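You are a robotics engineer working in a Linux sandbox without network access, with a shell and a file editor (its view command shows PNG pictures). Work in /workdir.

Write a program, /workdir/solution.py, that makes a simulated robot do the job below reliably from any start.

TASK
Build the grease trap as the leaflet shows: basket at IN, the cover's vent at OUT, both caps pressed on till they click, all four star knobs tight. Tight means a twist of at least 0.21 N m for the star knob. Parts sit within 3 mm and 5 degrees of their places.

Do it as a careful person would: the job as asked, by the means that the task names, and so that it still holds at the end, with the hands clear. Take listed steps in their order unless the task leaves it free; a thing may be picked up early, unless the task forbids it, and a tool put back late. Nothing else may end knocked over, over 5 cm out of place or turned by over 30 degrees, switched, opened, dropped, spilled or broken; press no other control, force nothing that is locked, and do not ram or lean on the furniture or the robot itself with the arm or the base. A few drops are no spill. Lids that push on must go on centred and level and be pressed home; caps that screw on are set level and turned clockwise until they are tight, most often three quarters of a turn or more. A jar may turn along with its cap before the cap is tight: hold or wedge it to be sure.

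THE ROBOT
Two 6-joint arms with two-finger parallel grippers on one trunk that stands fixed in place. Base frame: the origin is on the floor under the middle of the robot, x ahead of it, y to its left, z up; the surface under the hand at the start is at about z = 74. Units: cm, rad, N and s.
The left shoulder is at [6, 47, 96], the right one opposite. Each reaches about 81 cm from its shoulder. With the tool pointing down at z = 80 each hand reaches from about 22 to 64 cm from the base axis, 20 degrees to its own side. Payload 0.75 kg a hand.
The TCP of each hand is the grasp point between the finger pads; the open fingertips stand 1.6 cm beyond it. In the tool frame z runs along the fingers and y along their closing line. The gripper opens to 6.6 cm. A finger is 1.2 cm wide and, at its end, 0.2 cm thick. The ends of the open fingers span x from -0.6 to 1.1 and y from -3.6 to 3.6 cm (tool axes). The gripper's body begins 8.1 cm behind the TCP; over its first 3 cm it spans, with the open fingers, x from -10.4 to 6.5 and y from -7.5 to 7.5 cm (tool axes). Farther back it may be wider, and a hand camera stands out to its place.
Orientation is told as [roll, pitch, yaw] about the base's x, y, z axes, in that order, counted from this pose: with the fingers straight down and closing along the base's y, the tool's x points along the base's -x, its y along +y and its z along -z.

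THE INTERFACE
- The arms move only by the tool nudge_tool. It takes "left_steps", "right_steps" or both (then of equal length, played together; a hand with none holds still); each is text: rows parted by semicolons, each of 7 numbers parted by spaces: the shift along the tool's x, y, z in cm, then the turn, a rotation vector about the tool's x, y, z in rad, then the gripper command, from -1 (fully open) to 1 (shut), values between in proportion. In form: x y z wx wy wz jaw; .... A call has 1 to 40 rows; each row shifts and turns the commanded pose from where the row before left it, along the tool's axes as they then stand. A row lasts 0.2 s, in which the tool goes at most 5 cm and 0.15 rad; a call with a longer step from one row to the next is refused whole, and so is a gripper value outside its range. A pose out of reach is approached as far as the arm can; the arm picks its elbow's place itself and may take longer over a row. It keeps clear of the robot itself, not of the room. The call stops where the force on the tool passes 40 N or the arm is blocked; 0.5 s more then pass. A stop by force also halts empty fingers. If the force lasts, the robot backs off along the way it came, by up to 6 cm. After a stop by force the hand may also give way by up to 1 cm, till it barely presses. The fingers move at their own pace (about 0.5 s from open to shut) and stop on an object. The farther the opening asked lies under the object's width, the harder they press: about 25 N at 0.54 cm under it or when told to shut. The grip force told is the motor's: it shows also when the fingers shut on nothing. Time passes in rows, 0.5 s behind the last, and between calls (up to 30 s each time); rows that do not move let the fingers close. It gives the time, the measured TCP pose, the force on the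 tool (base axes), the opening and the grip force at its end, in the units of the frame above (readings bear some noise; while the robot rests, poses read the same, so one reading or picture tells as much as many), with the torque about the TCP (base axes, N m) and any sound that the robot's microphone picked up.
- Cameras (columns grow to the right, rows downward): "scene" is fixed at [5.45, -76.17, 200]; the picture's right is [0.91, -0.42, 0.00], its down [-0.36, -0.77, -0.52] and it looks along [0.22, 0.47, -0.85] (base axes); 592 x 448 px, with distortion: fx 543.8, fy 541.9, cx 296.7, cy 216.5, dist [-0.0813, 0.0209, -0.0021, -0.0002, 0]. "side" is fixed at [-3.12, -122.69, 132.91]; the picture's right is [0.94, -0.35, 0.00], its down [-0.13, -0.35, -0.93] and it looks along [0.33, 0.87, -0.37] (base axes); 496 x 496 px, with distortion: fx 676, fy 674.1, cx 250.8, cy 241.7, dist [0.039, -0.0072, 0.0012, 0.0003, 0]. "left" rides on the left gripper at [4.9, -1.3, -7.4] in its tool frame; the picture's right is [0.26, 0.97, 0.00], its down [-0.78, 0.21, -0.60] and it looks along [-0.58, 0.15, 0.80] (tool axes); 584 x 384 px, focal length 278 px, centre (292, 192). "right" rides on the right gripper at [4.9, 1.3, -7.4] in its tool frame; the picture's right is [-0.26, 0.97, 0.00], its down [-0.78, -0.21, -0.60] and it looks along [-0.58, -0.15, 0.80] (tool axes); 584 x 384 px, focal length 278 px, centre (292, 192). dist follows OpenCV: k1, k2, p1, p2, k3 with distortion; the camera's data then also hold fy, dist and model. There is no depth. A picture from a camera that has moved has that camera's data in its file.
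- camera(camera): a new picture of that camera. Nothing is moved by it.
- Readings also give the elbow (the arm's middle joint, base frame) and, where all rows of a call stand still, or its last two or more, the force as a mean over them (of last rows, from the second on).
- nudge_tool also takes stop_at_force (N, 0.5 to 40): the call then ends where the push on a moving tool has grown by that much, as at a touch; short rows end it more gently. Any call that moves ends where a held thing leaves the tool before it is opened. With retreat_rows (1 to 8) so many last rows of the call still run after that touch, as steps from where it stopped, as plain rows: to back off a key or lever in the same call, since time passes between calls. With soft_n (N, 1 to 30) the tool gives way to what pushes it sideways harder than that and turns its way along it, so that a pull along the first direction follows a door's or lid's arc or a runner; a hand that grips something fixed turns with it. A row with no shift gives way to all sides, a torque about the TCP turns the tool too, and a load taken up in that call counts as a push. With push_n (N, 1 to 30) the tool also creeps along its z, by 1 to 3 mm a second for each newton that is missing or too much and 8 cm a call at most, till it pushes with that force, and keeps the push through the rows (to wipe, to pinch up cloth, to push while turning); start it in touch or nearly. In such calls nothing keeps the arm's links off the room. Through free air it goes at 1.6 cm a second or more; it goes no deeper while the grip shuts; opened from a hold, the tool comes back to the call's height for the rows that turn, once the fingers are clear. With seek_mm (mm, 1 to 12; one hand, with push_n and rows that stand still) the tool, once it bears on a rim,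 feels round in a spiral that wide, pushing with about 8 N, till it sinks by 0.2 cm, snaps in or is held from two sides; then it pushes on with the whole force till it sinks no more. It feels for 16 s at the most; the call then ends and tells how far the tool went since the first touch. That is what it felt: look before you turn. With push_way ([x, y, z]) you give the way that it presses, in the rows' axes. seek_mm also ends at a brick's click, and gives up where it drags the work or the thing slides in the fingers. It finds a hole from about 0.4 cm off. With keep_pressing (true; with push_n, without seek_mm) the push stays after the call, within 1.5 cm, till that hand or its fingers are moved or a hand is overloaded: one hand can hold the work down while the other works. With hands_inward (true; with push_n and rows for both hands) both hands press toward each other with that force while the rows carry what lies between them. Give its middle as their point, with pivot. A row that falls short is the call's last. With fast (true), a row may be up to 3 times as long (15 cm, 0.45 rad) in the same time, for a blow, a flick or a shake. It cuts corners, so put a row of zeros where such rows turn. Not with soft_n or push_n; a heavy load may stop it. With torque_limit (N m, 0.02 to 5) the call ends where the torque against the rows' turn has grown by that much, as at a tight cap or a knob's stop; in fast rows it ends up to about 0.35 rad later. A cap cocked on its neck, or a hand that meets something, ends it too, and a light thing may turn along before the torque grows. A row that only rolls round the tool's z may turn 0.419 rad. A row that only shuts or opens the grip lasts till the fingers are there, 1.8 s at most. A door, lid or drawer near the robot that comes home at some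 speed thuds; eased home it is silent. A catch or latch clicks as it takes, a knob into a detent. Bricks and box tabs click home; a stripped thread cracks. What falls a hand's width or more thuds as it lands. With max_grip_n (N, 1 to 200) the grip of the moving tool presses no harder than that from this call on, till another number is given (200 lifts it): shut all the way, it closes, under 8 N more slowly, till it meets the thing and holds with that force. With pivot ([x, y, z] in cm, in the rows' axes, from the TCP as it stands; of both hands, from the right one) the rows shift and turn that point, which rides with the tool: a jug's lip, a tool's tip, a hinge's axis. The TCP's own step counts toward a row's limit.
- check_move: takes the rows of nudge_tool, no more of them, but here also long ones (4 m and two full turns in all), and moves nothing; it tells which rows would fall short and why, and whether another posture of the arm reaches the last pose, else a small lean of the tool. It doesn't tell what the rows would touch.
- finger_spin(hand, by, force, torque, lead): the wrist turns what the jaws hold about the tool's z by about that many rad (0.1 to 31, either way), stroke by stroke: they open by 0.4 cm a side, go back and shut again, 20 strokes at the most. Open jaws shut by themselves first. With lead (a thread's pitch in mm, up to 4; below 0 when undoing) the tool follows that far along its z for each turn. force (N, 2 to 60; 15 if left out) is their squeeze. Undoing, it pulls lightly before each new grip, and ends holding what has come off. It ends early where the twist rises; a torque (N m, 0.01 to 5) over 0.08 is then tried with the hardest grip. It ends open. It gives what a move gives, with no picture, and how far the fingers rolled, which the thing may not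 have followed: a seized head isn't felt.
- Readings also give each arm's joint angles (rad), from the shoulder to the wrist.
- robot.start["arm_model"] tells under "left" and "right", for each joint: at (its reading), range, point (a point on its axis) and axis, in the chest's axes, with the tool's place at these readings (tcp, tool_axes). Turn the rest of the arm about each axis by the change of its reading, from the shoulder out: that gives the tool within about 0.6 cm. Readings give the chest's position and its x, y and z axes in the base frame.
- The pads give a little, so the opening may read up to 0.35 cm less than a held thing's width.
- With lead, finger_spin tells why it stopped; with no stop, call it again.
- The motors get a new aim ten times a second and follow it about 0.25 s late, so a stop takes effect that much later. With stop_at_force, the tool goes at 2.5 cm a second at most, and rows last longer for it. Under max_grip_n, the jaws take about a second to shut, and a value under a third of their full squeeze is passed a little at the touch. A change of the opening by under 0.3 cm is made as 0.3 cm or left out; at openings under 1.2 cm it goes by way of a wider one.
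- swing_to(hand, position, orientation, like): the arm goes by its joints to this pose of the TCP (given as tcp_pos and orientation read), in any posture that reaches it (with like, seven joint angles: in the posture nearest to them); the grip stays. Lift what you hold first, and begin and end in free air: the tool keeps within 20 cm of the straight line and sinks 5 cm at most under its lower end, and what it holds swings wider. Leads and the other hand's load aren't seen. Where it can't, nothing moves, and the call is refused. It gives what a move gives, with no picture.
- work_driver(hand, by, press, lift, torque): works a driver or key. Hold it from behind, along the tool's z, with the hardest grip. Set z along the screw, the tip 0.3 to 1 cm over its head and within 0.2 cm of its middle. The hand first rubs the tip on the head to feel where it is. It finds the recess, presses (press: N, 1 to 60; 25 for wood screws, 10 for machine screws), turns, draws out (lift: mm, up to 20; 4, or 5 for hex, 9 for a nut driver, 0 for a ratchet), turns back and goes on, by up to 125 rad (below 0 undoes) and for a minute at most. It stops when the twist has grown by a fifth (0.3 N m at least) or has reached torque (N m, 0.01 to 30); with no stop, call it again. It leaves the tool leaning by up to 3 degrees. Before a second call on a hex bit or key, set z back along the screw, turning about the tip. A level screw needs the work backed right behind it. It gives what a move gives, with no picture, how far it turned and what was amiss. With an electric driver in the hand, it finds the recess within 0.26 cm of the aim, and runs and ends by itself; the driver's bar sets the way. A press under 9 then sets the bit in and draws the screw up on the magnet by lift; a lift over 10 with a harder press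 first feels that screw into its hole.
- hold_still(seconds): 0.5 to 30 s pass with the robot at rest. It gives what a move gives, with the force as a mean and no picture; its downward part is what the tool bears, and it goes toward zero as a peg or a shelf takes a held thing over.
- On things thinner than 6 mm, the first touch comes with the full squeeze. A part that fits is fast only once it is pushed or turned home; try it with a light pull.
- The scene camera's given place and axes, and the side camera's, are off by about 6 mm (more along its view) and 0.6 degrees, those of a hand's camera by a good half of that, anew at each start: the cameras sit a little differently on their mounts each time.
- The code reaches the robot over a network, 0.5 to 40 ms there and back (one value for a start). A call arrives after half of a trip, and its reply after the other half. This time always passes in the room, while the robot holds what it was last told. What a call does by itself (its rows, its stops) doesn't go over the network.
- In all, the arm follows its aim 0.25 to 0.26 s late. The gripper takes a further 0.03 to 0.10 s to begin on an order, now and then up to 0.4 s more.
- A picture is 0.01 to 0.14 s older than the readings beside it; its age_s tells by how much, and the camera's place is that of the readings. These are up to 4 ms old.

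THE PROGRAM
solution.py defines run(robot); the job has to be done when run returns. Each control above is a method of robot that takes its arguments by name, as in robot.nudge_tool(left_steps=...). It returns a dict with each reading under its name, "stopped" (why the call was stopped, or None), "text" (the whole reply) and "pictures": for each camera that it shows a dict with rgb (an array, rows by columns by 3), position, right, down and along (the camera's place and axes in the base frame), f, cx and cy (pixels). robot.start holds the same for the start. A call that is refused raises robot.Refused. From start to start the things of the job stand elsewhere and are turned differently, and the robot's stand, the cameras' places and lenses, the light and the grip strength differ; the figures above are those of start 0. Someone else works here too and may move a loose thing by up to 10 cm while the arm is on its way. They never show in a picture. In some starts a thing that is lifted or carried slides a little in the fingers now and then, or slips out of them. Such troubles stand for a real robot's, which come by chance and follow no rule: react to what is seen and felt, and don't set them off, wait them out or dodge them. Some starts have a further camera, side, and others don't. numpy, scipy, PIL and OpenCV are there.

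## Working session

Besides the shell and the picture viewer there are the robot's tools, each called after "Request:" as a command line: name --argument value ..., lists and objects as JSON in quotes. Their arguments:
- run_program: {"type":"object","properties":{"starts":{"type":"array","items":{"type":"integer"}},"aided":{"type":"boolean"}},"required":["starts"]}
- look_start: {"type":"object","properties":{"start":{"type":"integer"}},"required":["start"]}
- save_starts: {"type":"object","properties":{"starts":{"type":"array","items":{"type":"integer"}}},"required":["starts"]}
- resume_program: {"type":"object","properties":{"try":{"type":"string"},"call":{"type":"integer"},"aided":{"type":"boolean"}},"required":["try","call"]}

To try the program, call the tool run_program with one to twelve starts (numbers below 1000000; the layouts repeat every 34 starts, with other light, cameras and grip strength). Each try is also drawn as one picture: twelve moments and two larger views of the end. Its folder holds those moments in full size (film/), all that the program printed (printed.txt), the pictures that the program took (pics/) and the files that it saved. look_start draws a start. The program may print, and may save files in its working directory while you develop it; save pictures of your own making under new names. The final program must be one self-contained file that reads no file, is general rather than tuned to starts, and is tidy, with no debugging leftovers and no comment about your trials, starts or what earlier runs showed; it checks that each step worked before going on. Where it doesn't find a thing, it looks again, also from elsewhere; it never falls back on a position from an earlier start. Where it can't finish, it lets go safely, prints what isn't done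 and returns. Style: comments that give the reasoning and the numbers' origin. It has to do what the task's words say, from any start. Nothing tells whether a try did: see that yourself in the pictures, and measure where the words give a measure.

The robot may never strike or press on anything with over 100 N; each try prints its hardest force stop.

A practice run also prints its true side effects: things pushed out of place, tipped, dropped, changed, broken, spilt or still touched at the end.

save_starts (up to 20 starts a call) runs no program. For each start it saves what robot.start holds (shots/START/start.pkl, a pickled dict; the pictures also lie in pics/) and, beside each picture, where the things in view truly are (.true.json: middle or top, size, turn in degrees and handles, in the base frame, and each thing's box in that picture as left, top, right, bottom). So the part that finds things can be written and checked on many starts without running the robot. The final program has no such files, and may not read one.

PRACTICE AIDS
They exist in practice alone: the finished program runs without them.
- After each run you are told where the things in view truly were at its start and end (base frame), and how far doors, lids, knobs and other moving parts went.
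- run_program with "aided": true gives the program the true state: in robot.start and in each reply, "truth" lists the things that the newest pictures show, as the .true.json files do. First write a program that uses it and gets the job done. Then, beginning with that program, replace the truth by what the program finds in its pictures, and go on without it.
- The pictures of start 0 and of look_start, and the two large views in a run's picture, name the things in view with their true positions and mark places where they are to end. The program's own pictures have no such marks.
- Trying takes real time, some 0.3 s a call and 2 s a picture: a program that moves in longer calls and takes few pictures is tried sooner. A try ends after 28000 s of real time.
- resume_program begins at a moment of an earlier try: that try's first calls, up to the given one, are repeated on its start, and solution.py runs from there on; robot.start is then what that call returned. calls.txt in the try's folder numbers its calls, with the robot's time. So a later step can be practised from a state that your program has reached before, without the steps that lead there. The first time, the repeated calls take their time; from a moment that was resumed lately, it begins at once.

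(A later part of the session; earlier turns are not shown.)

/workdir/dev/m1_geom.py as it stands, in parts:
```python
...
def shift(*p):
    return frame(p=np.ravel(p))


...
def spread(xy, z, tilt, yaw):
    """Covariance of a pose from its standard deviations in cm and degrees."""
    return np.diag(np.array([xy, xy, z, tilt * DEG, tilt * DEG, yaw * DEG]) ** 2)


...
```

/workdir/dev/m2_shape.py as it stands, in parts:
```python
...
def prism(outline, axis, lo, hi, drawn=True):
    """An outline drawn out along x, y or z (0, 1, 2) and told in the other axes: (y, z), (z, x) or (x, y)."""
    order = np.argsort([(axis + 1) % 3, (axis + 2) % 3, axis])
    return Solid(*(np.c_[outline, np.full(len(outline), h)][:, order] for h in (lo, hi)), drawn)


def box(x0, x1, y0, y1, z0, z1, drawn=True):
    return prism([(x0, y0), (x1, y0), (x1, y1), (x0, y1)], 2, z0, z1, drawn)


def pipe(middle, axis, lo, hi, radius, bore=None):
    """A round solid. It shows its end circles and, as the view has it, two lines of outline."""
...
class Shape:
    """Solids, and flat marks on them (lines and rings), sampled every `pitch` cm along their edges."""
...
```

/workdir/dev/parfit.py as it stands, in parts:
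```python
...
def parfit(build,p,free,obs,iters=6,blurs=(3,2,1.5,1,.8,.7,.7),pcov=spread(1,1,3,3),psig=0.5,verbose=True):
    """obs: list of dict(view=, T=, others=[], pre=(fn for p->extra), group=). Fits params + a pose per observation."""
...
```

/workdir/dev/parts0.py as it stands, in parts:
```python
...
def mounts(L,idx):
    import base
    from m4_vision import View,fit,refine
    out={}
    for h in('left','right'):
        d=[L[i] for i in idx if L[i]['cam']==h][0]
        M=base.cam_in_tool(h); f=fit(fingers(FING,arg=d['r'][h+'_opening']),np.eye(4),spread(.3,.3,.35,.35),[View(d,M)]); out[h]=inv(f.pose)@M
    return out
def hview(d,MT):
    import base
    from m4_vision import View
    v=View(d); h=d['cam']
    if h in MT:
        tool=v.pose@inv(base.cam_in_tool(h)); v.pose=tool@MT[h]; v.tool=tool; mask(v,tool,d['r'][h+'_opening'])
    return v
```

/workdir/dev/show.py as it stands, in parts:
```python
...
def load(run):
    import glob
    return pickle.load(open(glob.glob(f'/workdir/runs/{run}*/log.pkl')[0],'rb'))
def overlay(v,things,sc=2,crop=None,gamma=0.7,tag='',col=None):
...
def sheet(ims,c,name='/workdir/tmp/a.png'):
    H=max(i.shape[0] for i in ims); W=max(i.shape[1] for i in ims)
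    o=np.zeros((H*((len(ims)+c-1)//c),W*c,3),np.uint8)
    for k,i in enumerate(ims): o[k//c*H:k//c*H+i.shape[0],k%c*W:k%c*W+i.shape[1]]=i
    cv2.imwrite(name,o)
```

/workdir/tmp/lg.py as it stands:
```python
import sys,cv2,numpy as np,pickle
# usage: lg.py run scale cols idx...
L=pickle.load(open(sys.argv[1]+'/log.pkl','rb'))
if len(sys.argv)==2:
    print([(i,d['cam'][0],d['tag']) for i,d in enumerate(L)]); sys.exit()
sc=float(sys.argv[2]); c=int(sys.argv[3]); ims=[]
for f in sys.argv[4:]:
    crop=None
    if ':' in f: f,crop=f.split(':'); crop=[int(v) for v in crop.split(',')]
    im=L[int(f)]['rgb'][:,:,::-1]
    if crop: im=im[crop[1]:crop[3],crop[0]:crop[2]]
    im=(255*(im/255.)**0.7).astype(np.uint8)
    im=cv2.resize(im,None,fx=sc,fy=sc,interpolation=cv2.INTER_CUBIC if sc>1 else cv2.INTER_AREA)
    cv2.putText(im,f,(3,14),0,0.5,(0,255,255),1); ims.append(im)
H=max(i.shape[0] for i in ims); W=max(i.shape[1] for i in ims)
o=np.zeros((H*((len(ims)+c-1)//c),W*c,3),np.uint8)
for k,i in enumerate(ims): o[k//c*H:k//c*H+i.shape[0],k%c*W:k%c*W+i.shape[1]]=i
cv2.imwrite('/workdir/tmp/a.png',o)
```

View /workdir/tmp/a.png

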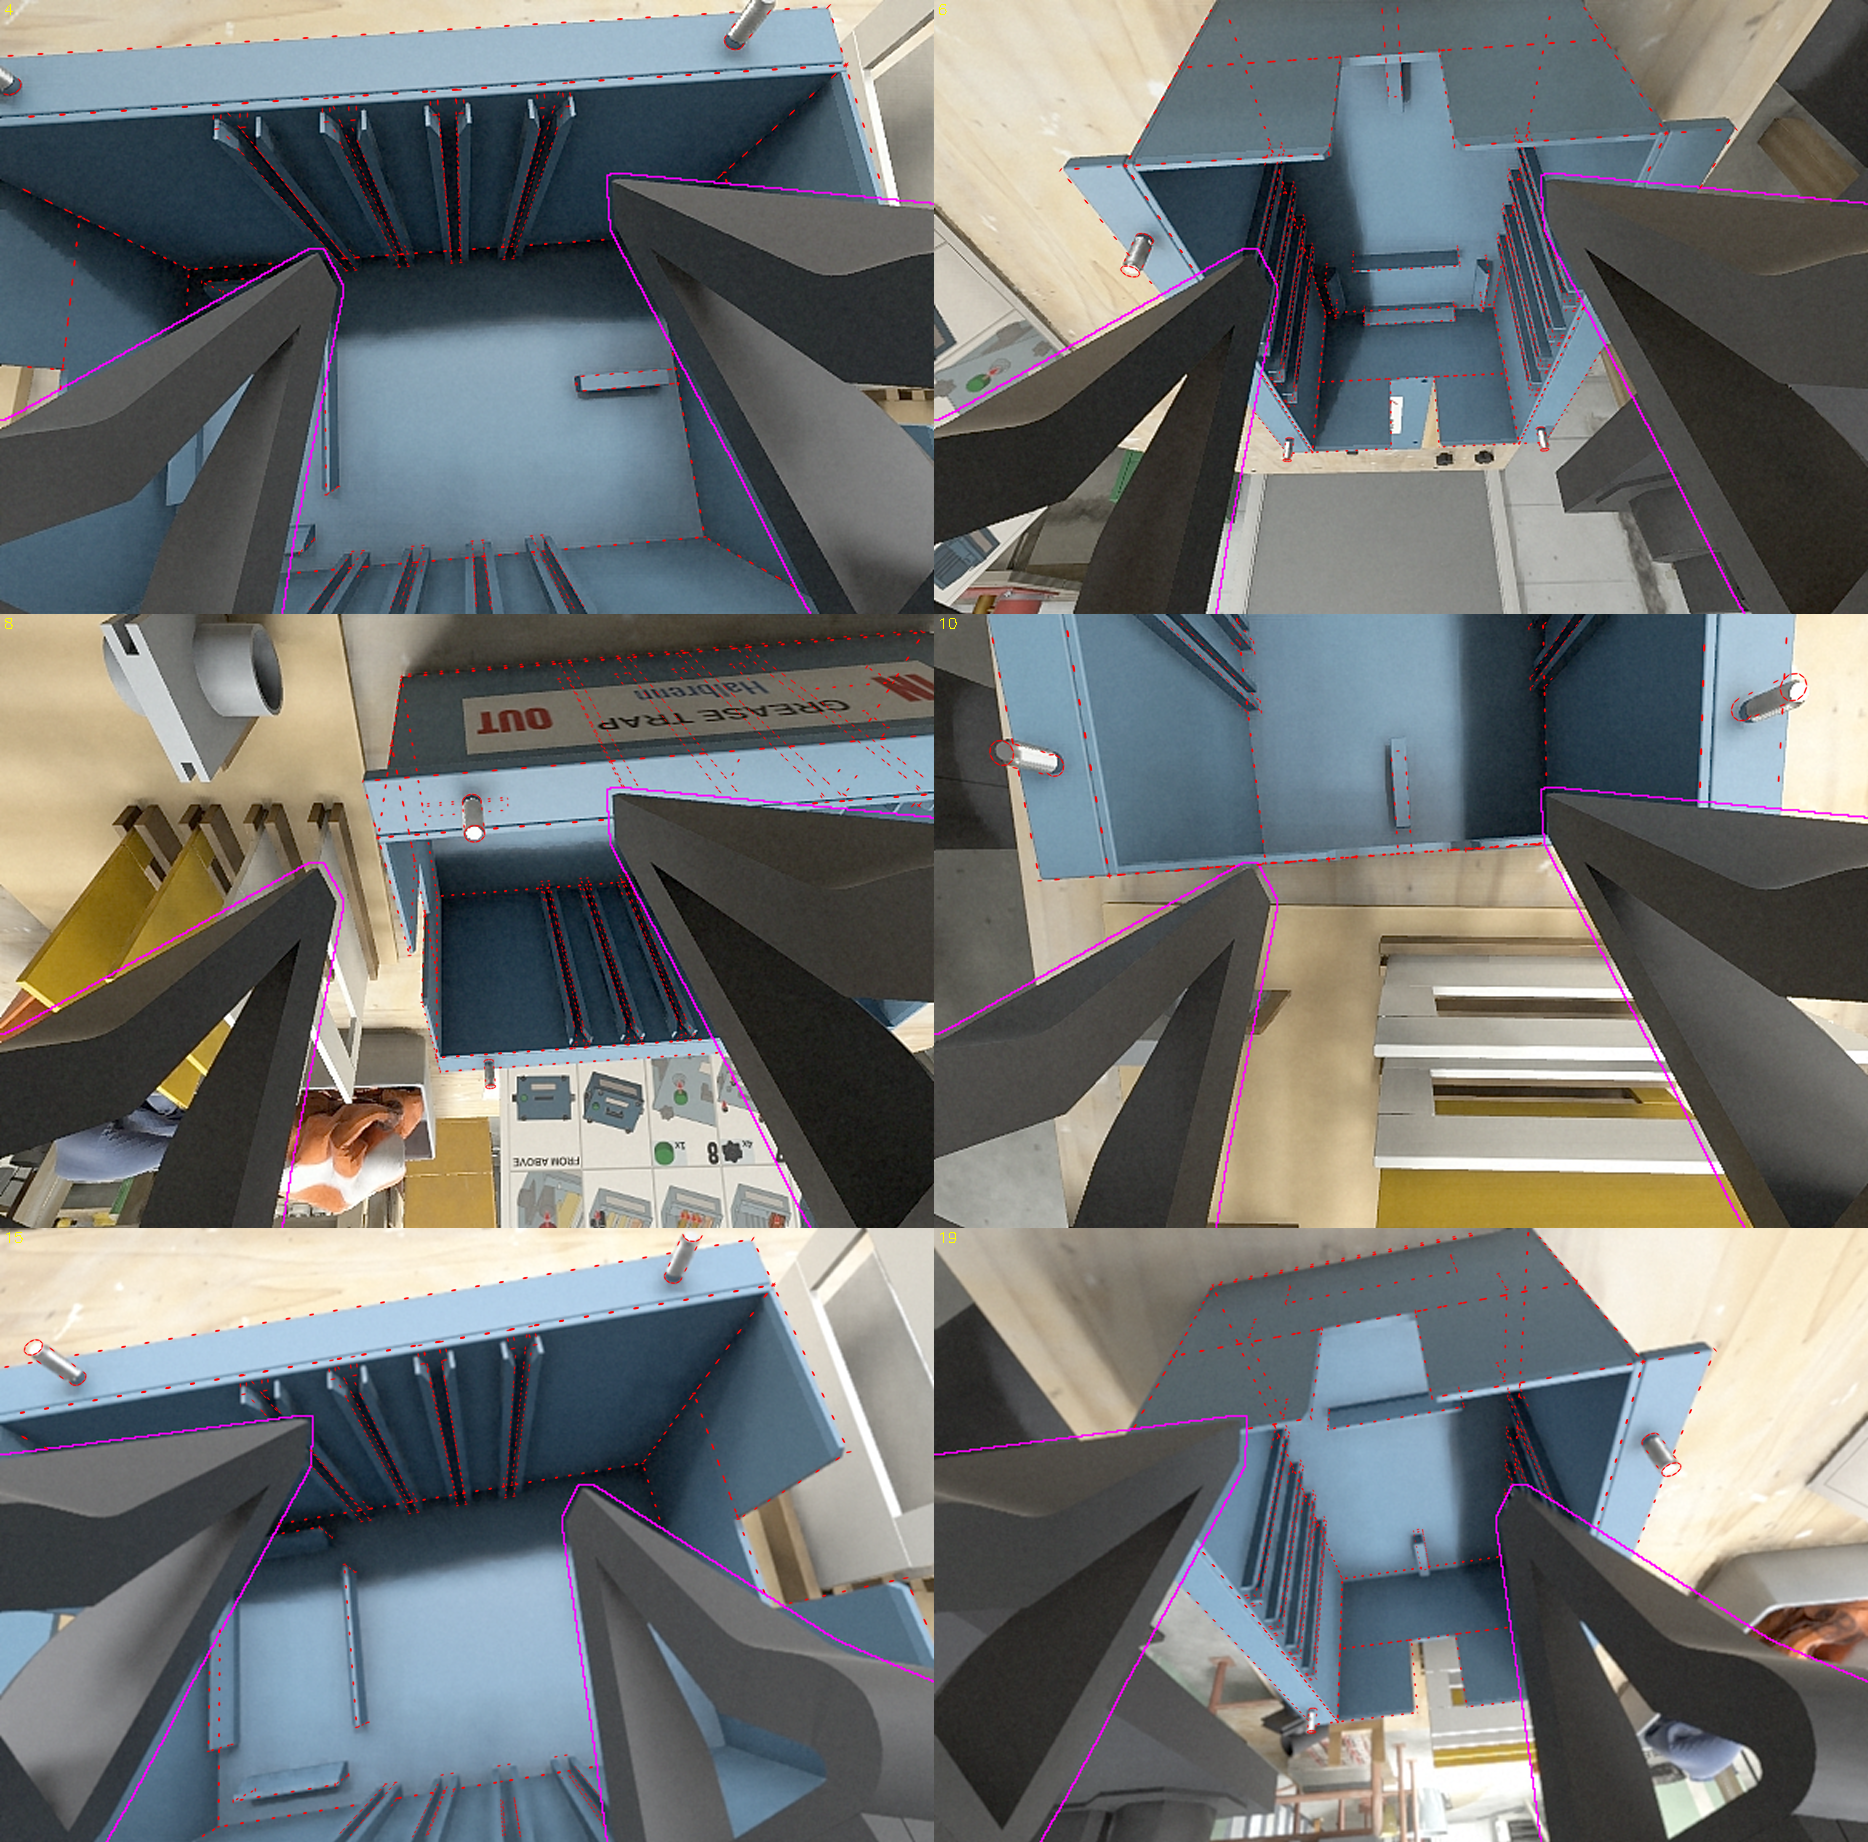

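```bash
cd /workdir; python tmp/lg.py runs/008_start16 4 2 30:110,20,340,150 32:190,130,420,260 41:120,200,350,384 42:100,20,370,150 36:0,50,230,180 44:170,0,400,130 44:350,60,580,240 45:200,40,430,170
```

```text
(no output)
```

View /workdir/tmp/a.png

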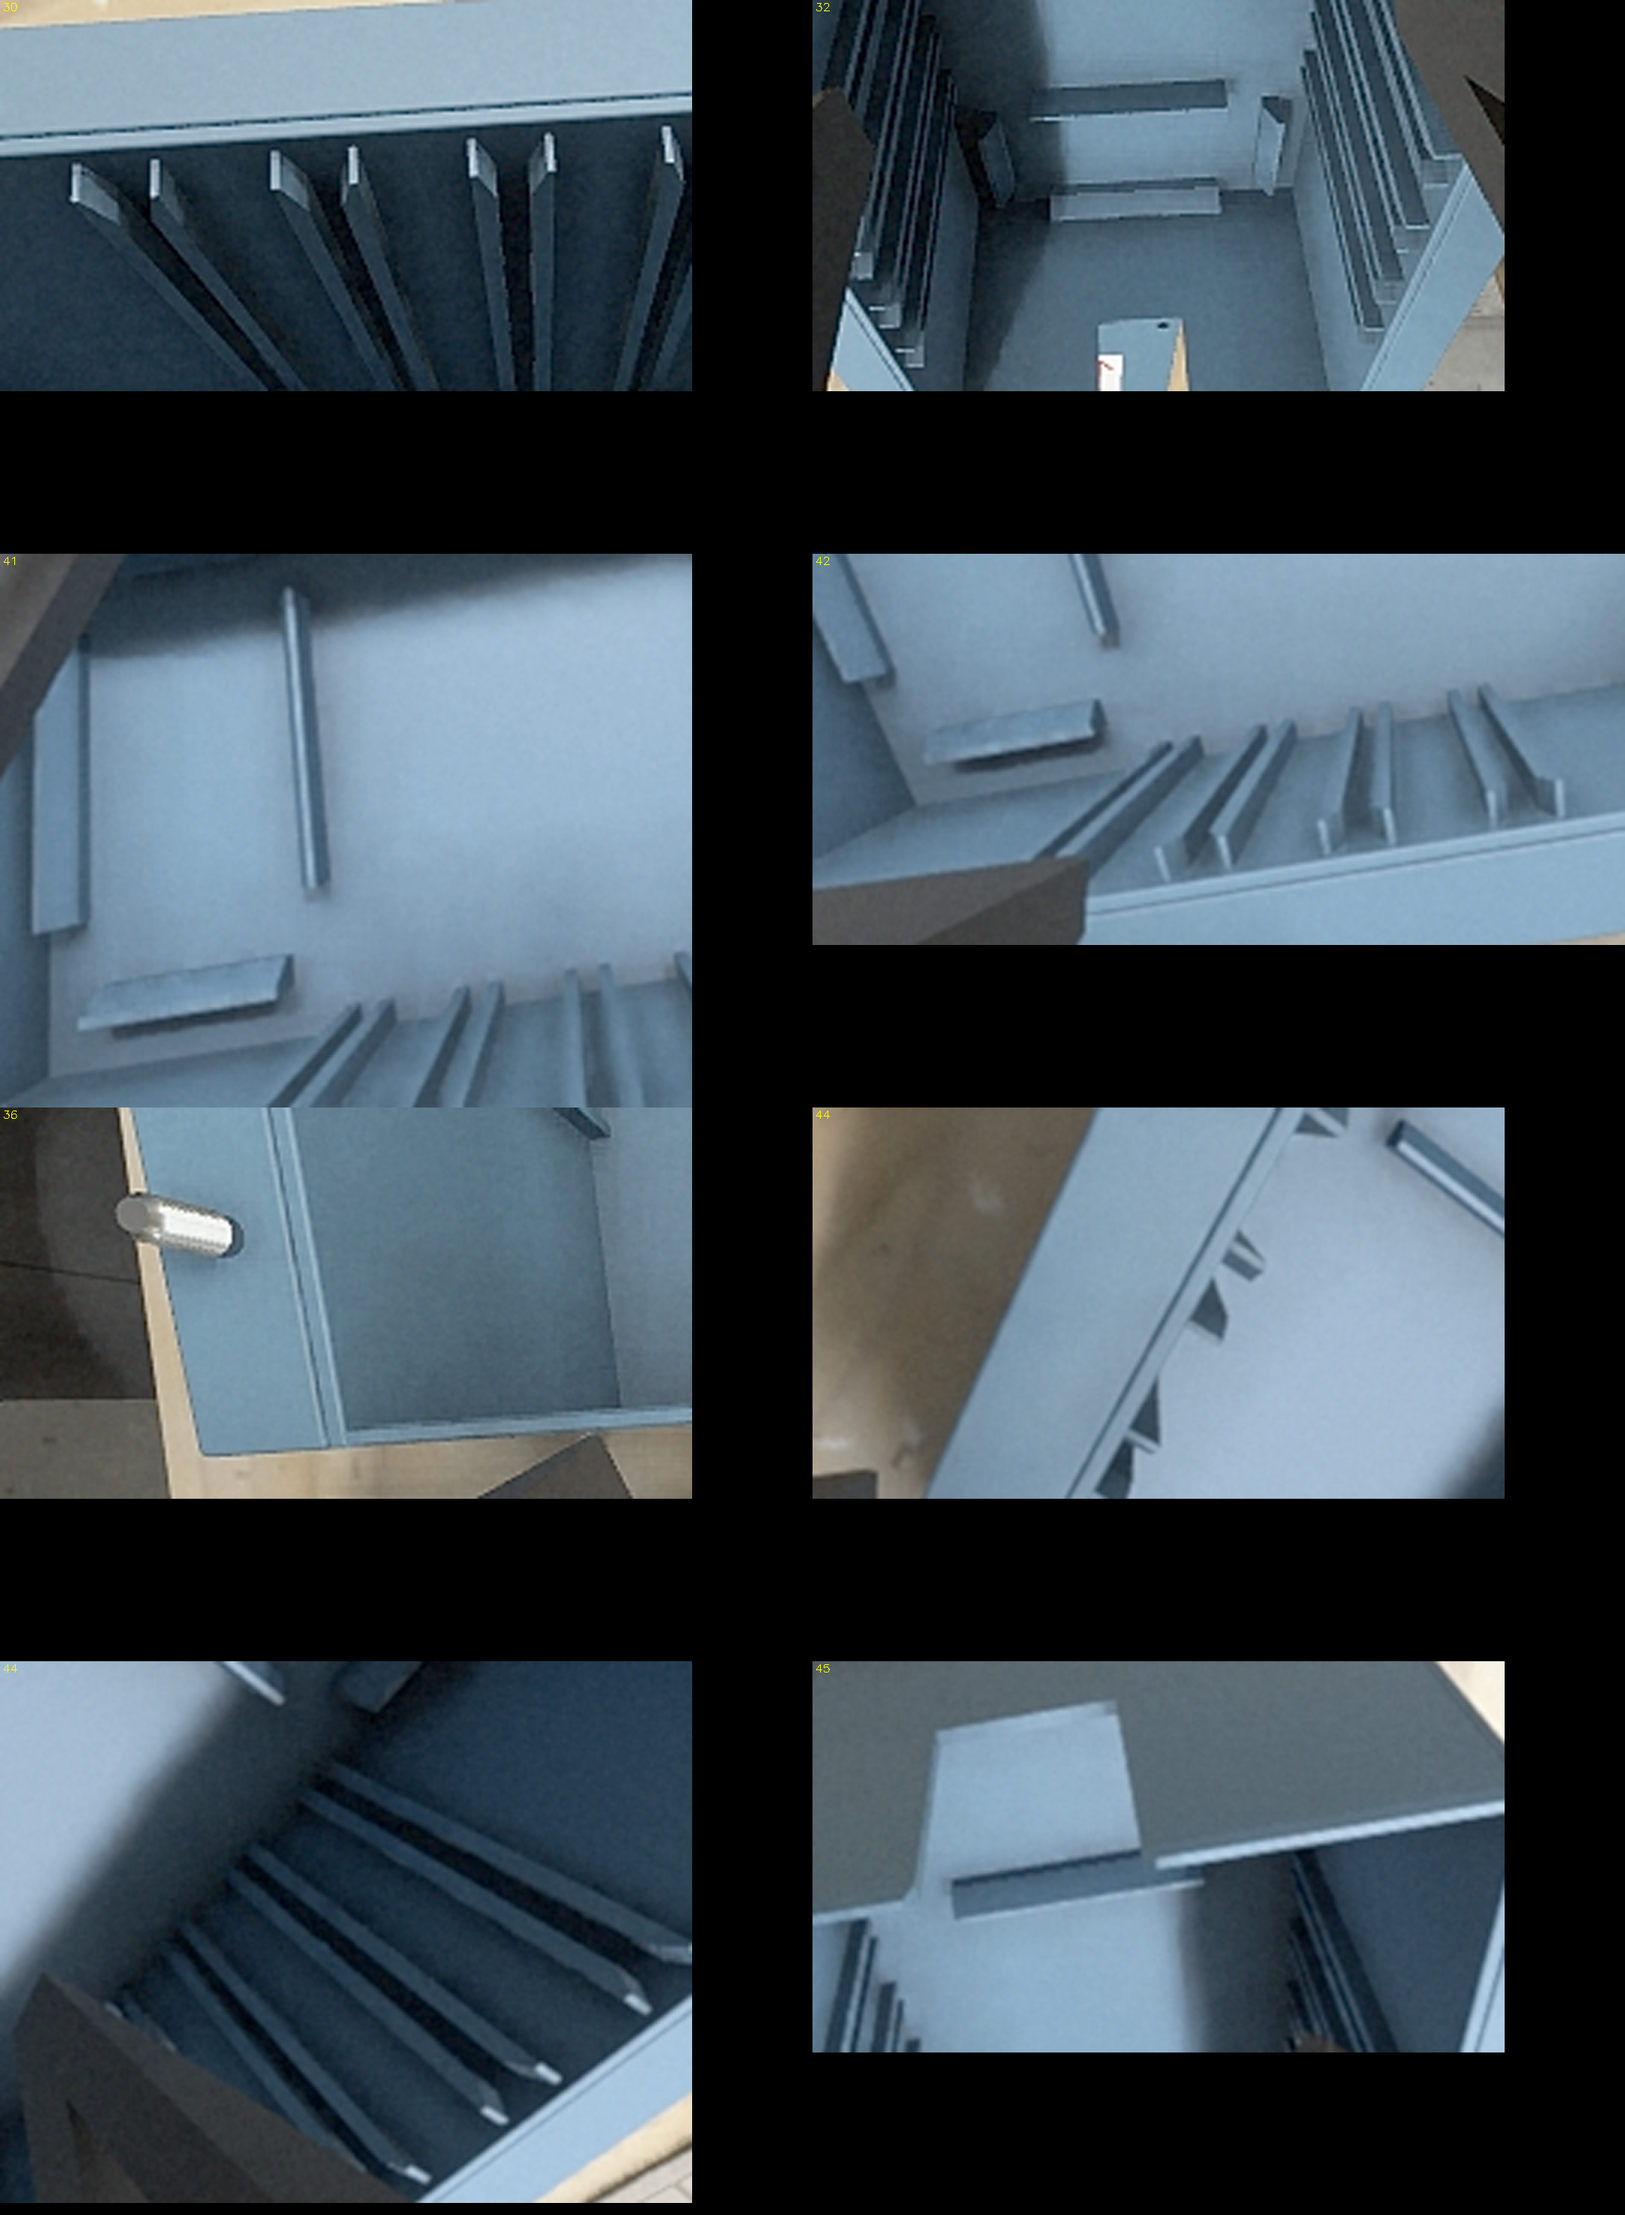

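```bash
cd /workdir; cat >> dev/parts0.py <<'E'
TANK=dict(L=13.0,W=7.9,H=12.8,t=0.3,fl=0.3,FW=9.9,ft=0.4,sx=10.03,sy=8.88,sr=0.29,sh=14.4,nw=1.83,nz=7.0,nc=0.25,
  s0=-4.05,sp=2.92,sg=0.27,rt=0.25,rd=0.7,rz=12.4,rc=0.8,rl=0.35,rT=0.1,
  cx=-8.63,cu=3.0,cw=5.6,ct=0.3,ch=1.0,cH=2.1,cf=0.6,cT=0.12,cl=4.0,cm=2.3,r0=7.9,r1=11.3,rw=0.3,rh=1.2)
def tank(p,like=None):
    p=NS(**p); S=[box(-p.L,p.L,-p.W,p.W,0,p.fl)]; w=p.W-p.t; lines=[]
    for s in(-1,1):
        S.append(box(-p.L,p.L,s*w,s*p.W,p.fl,p.H))
        S.append(box(-p.L,p.L,s*p.W,s*p.FW,p.H-p.ft,p.H))
        lines.append(((-p.L,s*p.W,p.H),(p.L,s*p.W,p.H)))
        S.append(box(s*(p.L-p.t),s*p.L,-w,w,p.fl,p.nz))
        for u in(-1,1):
            S.append(prism([(u*p.nw,p.nz),(u*w,p.nz),(u*w,p.H),(u*(p.nw+p.nc),p.H),(u*p.nw,p.H-p.nc*1.5)],0,s*(p.L-p.t),s*p.L))
            S.append(pipe((s*p.sx,u*p.sy),2,p.H,p.sh-0.1,p.sr))
            for k in range(4):
                x=p.s0+k*p.sp; a,b=x+u*p.sg,x+u*(p.sg+p.rt); c=x+u*(p.sg+p.rl); z=p.rz-p.rc
                S.append(prism([(p.fl,a),(z,a),(z,b),(p.fl,b)],1,s*(w-p.rd),s*w))
                S.append(prism([(z,a),(p.rz,c),(p.rz,c+u*p.rT),(z,b)],1,s*(w-p.rd),s*w))
        a=p.cx+s*p.cu
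        S.append(prism([(p.fl,a),(p.ch,a),(p.ch,a+s*p.ct),(p.fl,a+s*p.ct)],1,-p.cl,p.cl))
        S.append(prism([(p.ch,a),(p.cH,a+s*p.cf),(p.cH,a+s*(p.cf+p.cT)),(p.ch,a+s*p.ct)],1,-p.cl,p.cl))
        a=s*p.cw
        S.append(prism([(a,p.fl),(a,p.ch),(a+s*p.ct,p.ch),(a+s*p.ct,p.fl)],0,p.cx-p.cm,p.cx+p.cm))
        S.append(prism([(a,p.ch),(a+s*p.cf,p.cH),(a+s*(p.cf+p.cT),p.cH),(a+s*p.ct,p.ch)],0,p.cx-p.cm,p.cx+p.cm))
    S.append(box(p.r0,p.r1,-p.rw,p.rw,p.fl,p.rh))
    return Shape(S,0.8,lines,like=like)
E
cat > tmp/t4.py <<'E'
import sys,time; sys.path.insert(0,'/workdir/dev')
from parfit import *; from parts0 import *; import base
L=load('008'); L6=load('006'); MT=mounts(L,[8,9])
D=[d for d in L+L6 if d['tag']=='tank']
p=dict(TANK)
Ts=pickle.load(open('/workdir/tmp/tankP.pkl','rb'))[1]
obs=[dict(view=hview(d,MT),T=t@shift(0,0,.5)) for d,t in zip(D,Ts)]
free=[k for k in p if k not in('L','t','ft','rt','ct','rT','cT','sr','fl','nc','rw')]
for it in range(3):
    sh=tank(p)
    for o in obs:
        f=fit(sh,o['T'],spread(.3,.3,1,1),[o['view']],starts=60,keep=4); o['T']=f.pose
    p=parfit(tank,p,free,obs,blurs=(2,1.5,1.2,1,.8,.8),psig=0.2)
sh=tank(p)
pickle.dump((p,[o['T'] for o in obs]),open('/workdir/tmp/tankP2.pkl','wb'))
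sheet([overlay(o['view'],[(sh,o['T'])],1.6,tag=i) for i,o in enumerate(obs) if i in(4,6,16,10,15,19)],2)
E
export OMP_NUM_THREADS=1 OPENBLAS_NUM_THREADS=1; time python tmp/t4.py
```

```text
share 0.622 [0.68 0.71 0.68 0.7  0.57 0.65 0.76 0.62 0.62 0.69 0.68 0.58 0.56 0.6  0.6  0.53 0.6  0.53 0.51 0.68 0.56 0.57 0.52 0.58 0.6  0.53 0.75 0.67 0.64 0.53 0.65
 0.58]
W=8.021(2), H=12.868(9), FW=9.871(3), sx=10.004(4), sy=8.922(4), sh=14.478(12), nw=1.848(3), nz=7.064(13), s0=-3.987(3), sp=2.896(1), sg=0.302(1), rd=0.594(2), rz=12.718(10), rc=0.770(13), rl=0.221(3), cx=-8.509(4), cu=3.018(3), cw=5.638(5), ch=0.357(12), cH=1.953(11), cf=0.622(4), cl=4.041(11), cm=2.504(8), r0=7.438(20), r1=11.804(23), rh=1.420(28)
share 0.621 [0.67 0.71 0.69 0.69 0.57 0.65 0.76 0.61 0.62 0.69 0.68 0.58 0.55 0.6  0.6  0.53 0.6  0.53 0.51 0.68 0.56 0.57 0.52 0.58 0.61 0.53 0.74 0.67 0.65 0.53 0.65
 0.58]
W=8.020(2), H=12.868(9), FW=9.871(3), sx=10.006(4), sy=8.923(4), sh=14.476(12), nw=1.848(3), nz=7.064(13), s0=-3.987(3), sp=2.896(1), sg=0.302(1), rd=0.594(2), rz=12.726(10), rc=0.778(13), rl=0.222(3), cx=-8.510(4), cu=3.020(3), cw=5.639(5), ch=0.352(12), cH=1.953(11), cf=0.621(4), cl=4.042(11), cm=2.505(8), r0=7.431(20), r1=11.816(22), rh=1.422(28)
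share 0.621 [0.68 0.71 0.69 0.7  0.57 0.65 0.76 0.61 0.62 0.69 0.68 0.58 0.55 0.6  0.6  0.53 0.6  0.53 0.51 0.68 0.56 0.57 0.52 0.58 0.61 0.53 0.74 0.67 0.65 0.53 0.65
 0.57]
W=8.020(2), H=12.868(9), FW=9.871(3), sx=10.007(4), sy=8.922(4), sh=14.476(12), nw=1.849(3), nz=7.063(13), s0=-3.987(3), sp=2.896(1), sg=0.302(1), rd=0.593(2), rz=12.719(10), rc=0.772(13), rl=0.222(3), cx=-8.510(4), cu=3.019(3), cw=5.639(5), ch=0.352(12), cH=1.953(11), cf=0.621(4), cl=4.042(11), cm=2.504(8), r0=7.430(20), r1=11.817(22), rh=1.426(28)
real	0m45.519s
user	0m43.614s
sys	0m1.581s
```

View /workdir/tmp/a.png

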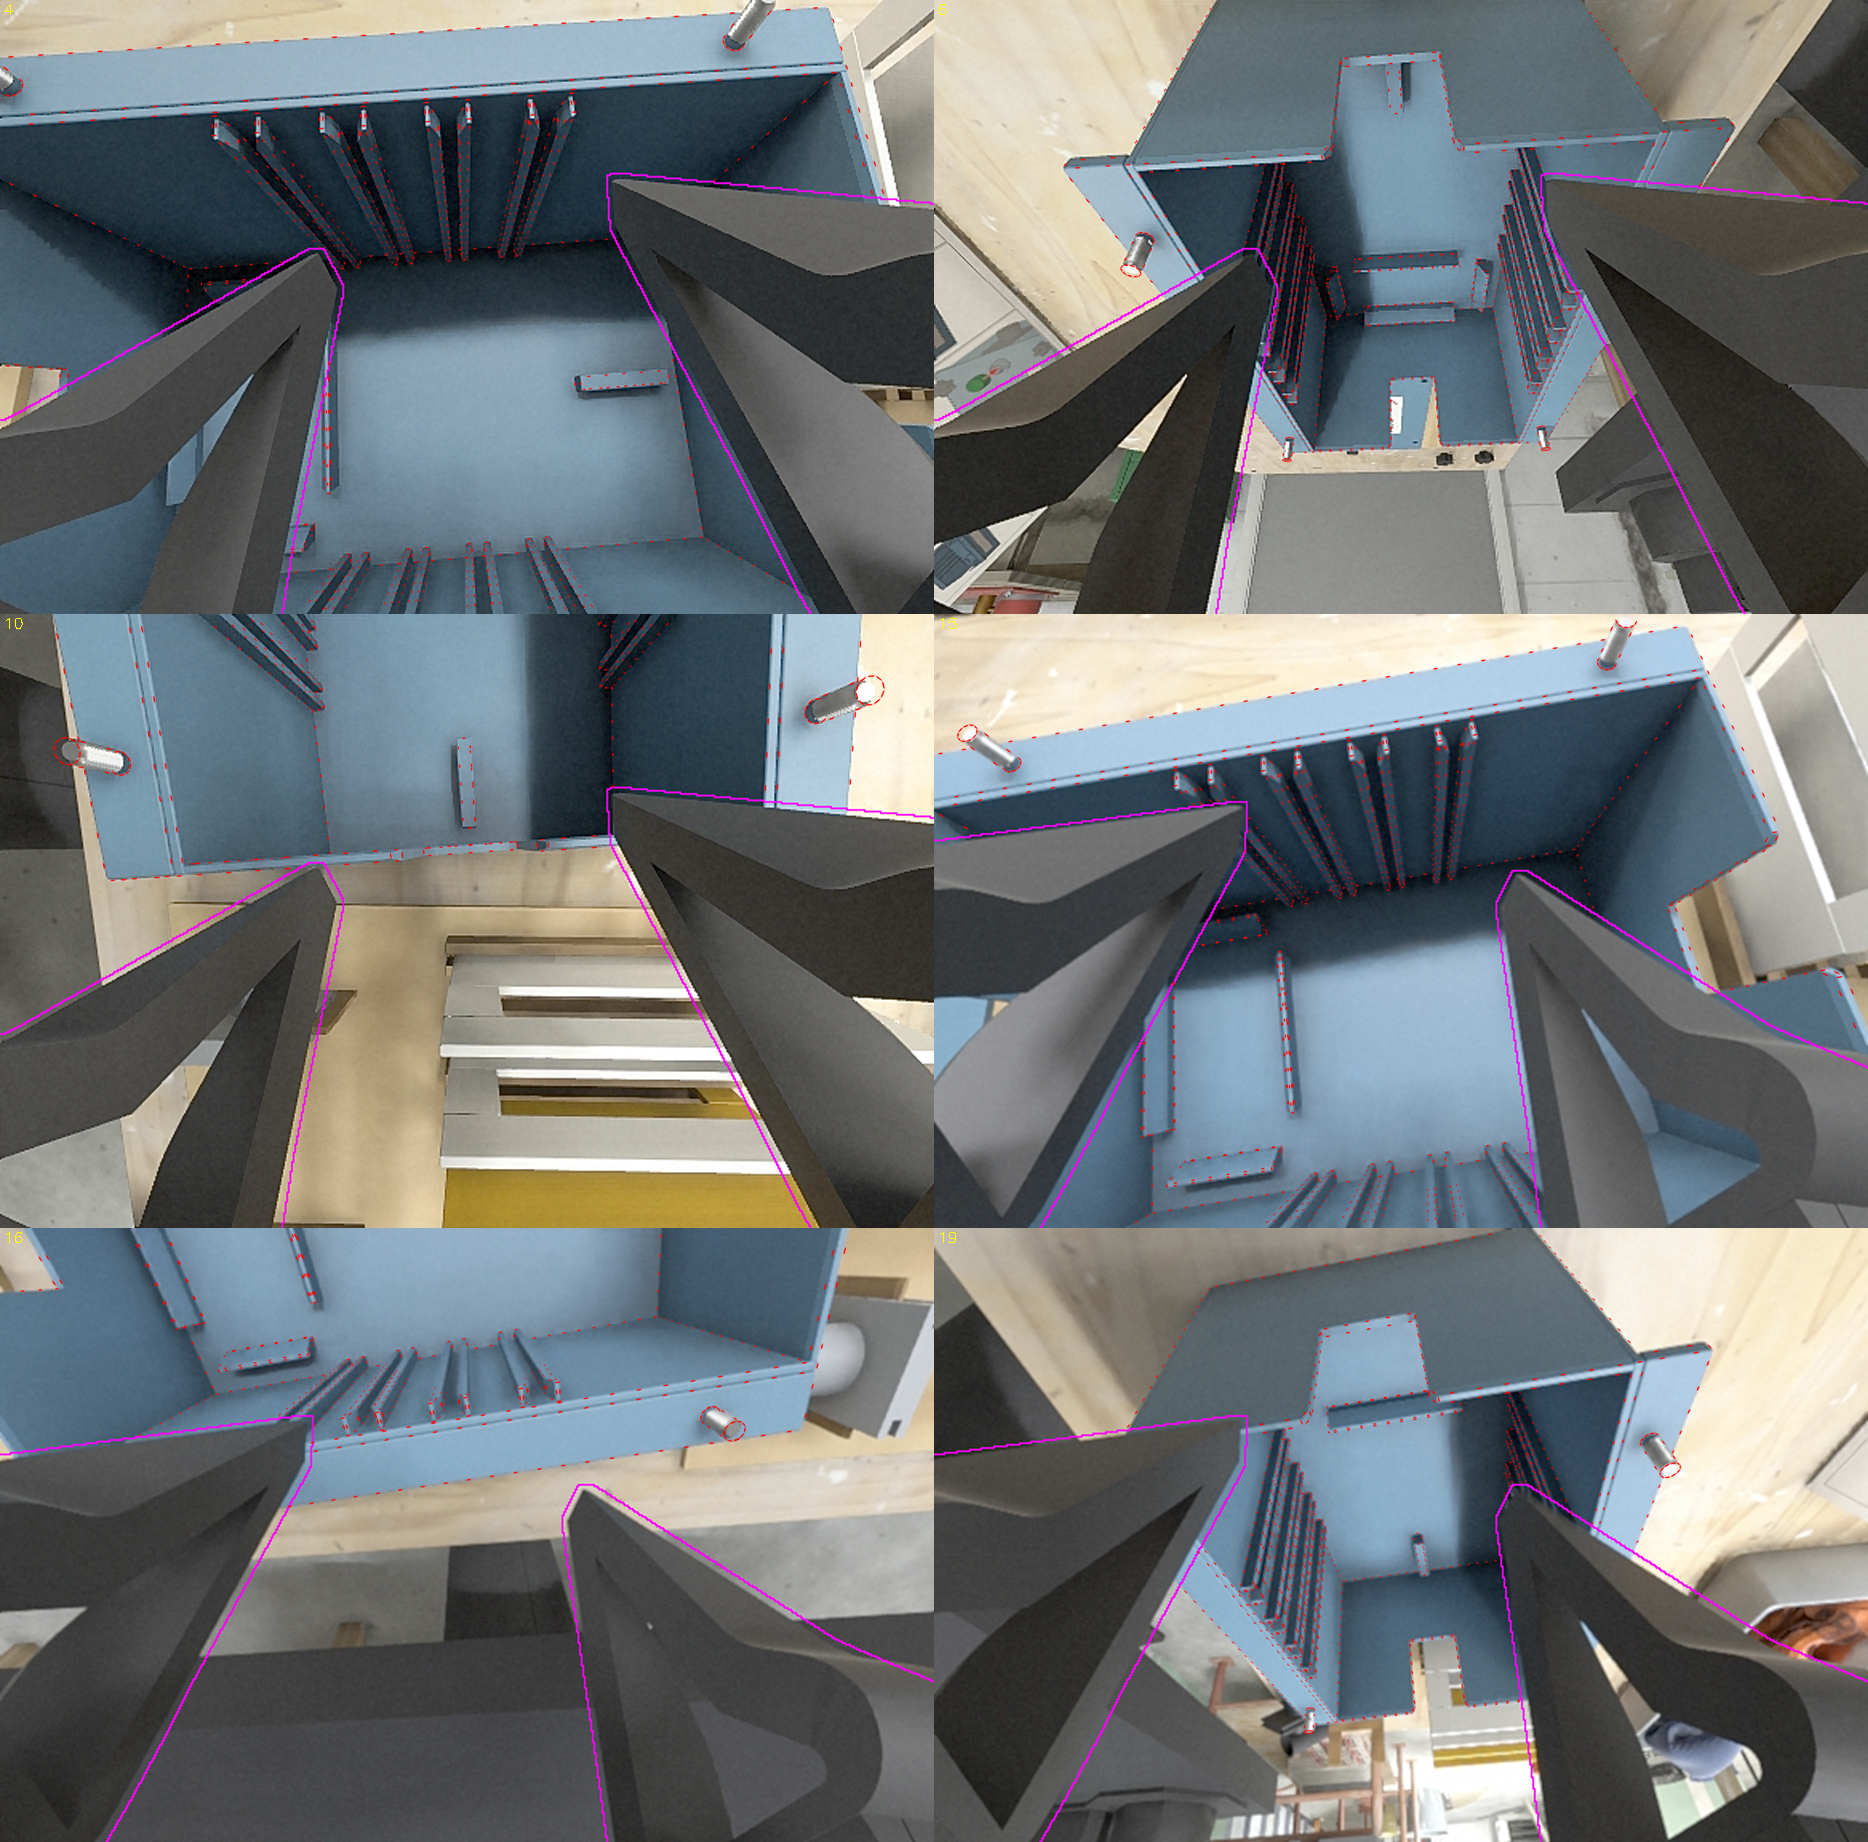

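```bash
cd /workdir; cat > tmp/crop.py <<'E'
import sys; sys.path.insert(0,'/workdir/dev')
from parfit import *; from parts0 import *
# crop.py run name radius size cols idx...
L=load(sys.argv[1]); ims=[]; N=int(sys.argv[4])
MT=mounts(load('008'),[8,9])
for i in sys.argv[6:]:
    d=L[int(i)]; v=hview(d,MT)
    c=[t for t in d['truth'] if sys.argv[2] in t['name']]
    b=min((t['box'] for t in c),key=lambda b:abs(b[0]+b[2]-584)+abs(b[1]+b[3]-250))
    cx,cy=(b[0]+b[2])//2,(b[1]+b[3])//2; r=int(max(b[2]-b[0],b[3]-b[1])*float(sys.argv[3]))
    im=cv2.copyMakeBorder(d['rgb'][:,:,::-1],300,300,300,300,0)[cy+300-r:cy+300+r,cx+300-r:cx+300+r]
    im=cv2.resize((255*(im/255.)**.6).astype(np.uint8),(N,N),interpolation=cv2.INTER_CUBIC); cv2.putText(im,i,(3,14),0,0.5,(0,255,255),1); ims.append(im)
sheet(ims,int(sys.argv[5]))
E
python tmp/crop.py 006 inlet 0.75 420 3 5 6 7 8 9 10; cp tmp/a.png tmp/b.png; python tmp/crop.py 006 tee 0.6 420 3 11 12 13 14 15 16
```

```text
Traceback (most recent call last):
  File "/workdir/tmp/crop.py", line 9, in <module>
    b=min((t['box'] for t in c),key=lambda b:abs(b[0]+b[2]-584)+abs(b[1]+b[3]-250))
  File "/workdir/tmp/crop.py", line 9, in <genexpr>
    b=min((t['box'] for t in c),key=lambda b:abs(b[0]+b[2]-584)+abs(b[1]+b[3]-250))
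           ~^^^^^^^
KeyError: 'box'
Traceback (most recent call last):
  File "/workdir/tmp/crop.py", line 9, in <module>
    b=min((t['box'] for t in c),key=lambda b:abs(b[0]+b[2]-584)+abs(b[1]+b[3]-250))
  File "/workdir/tmp/crop.py", line 9, in <genexpr>
    b=min((t['box'] for t in c),key=lambda b:abs(b[0]+b[2]-584)+abs(b[1]+b[3]-250))
           ~^^^^^^^
KeyError: 'box'
```

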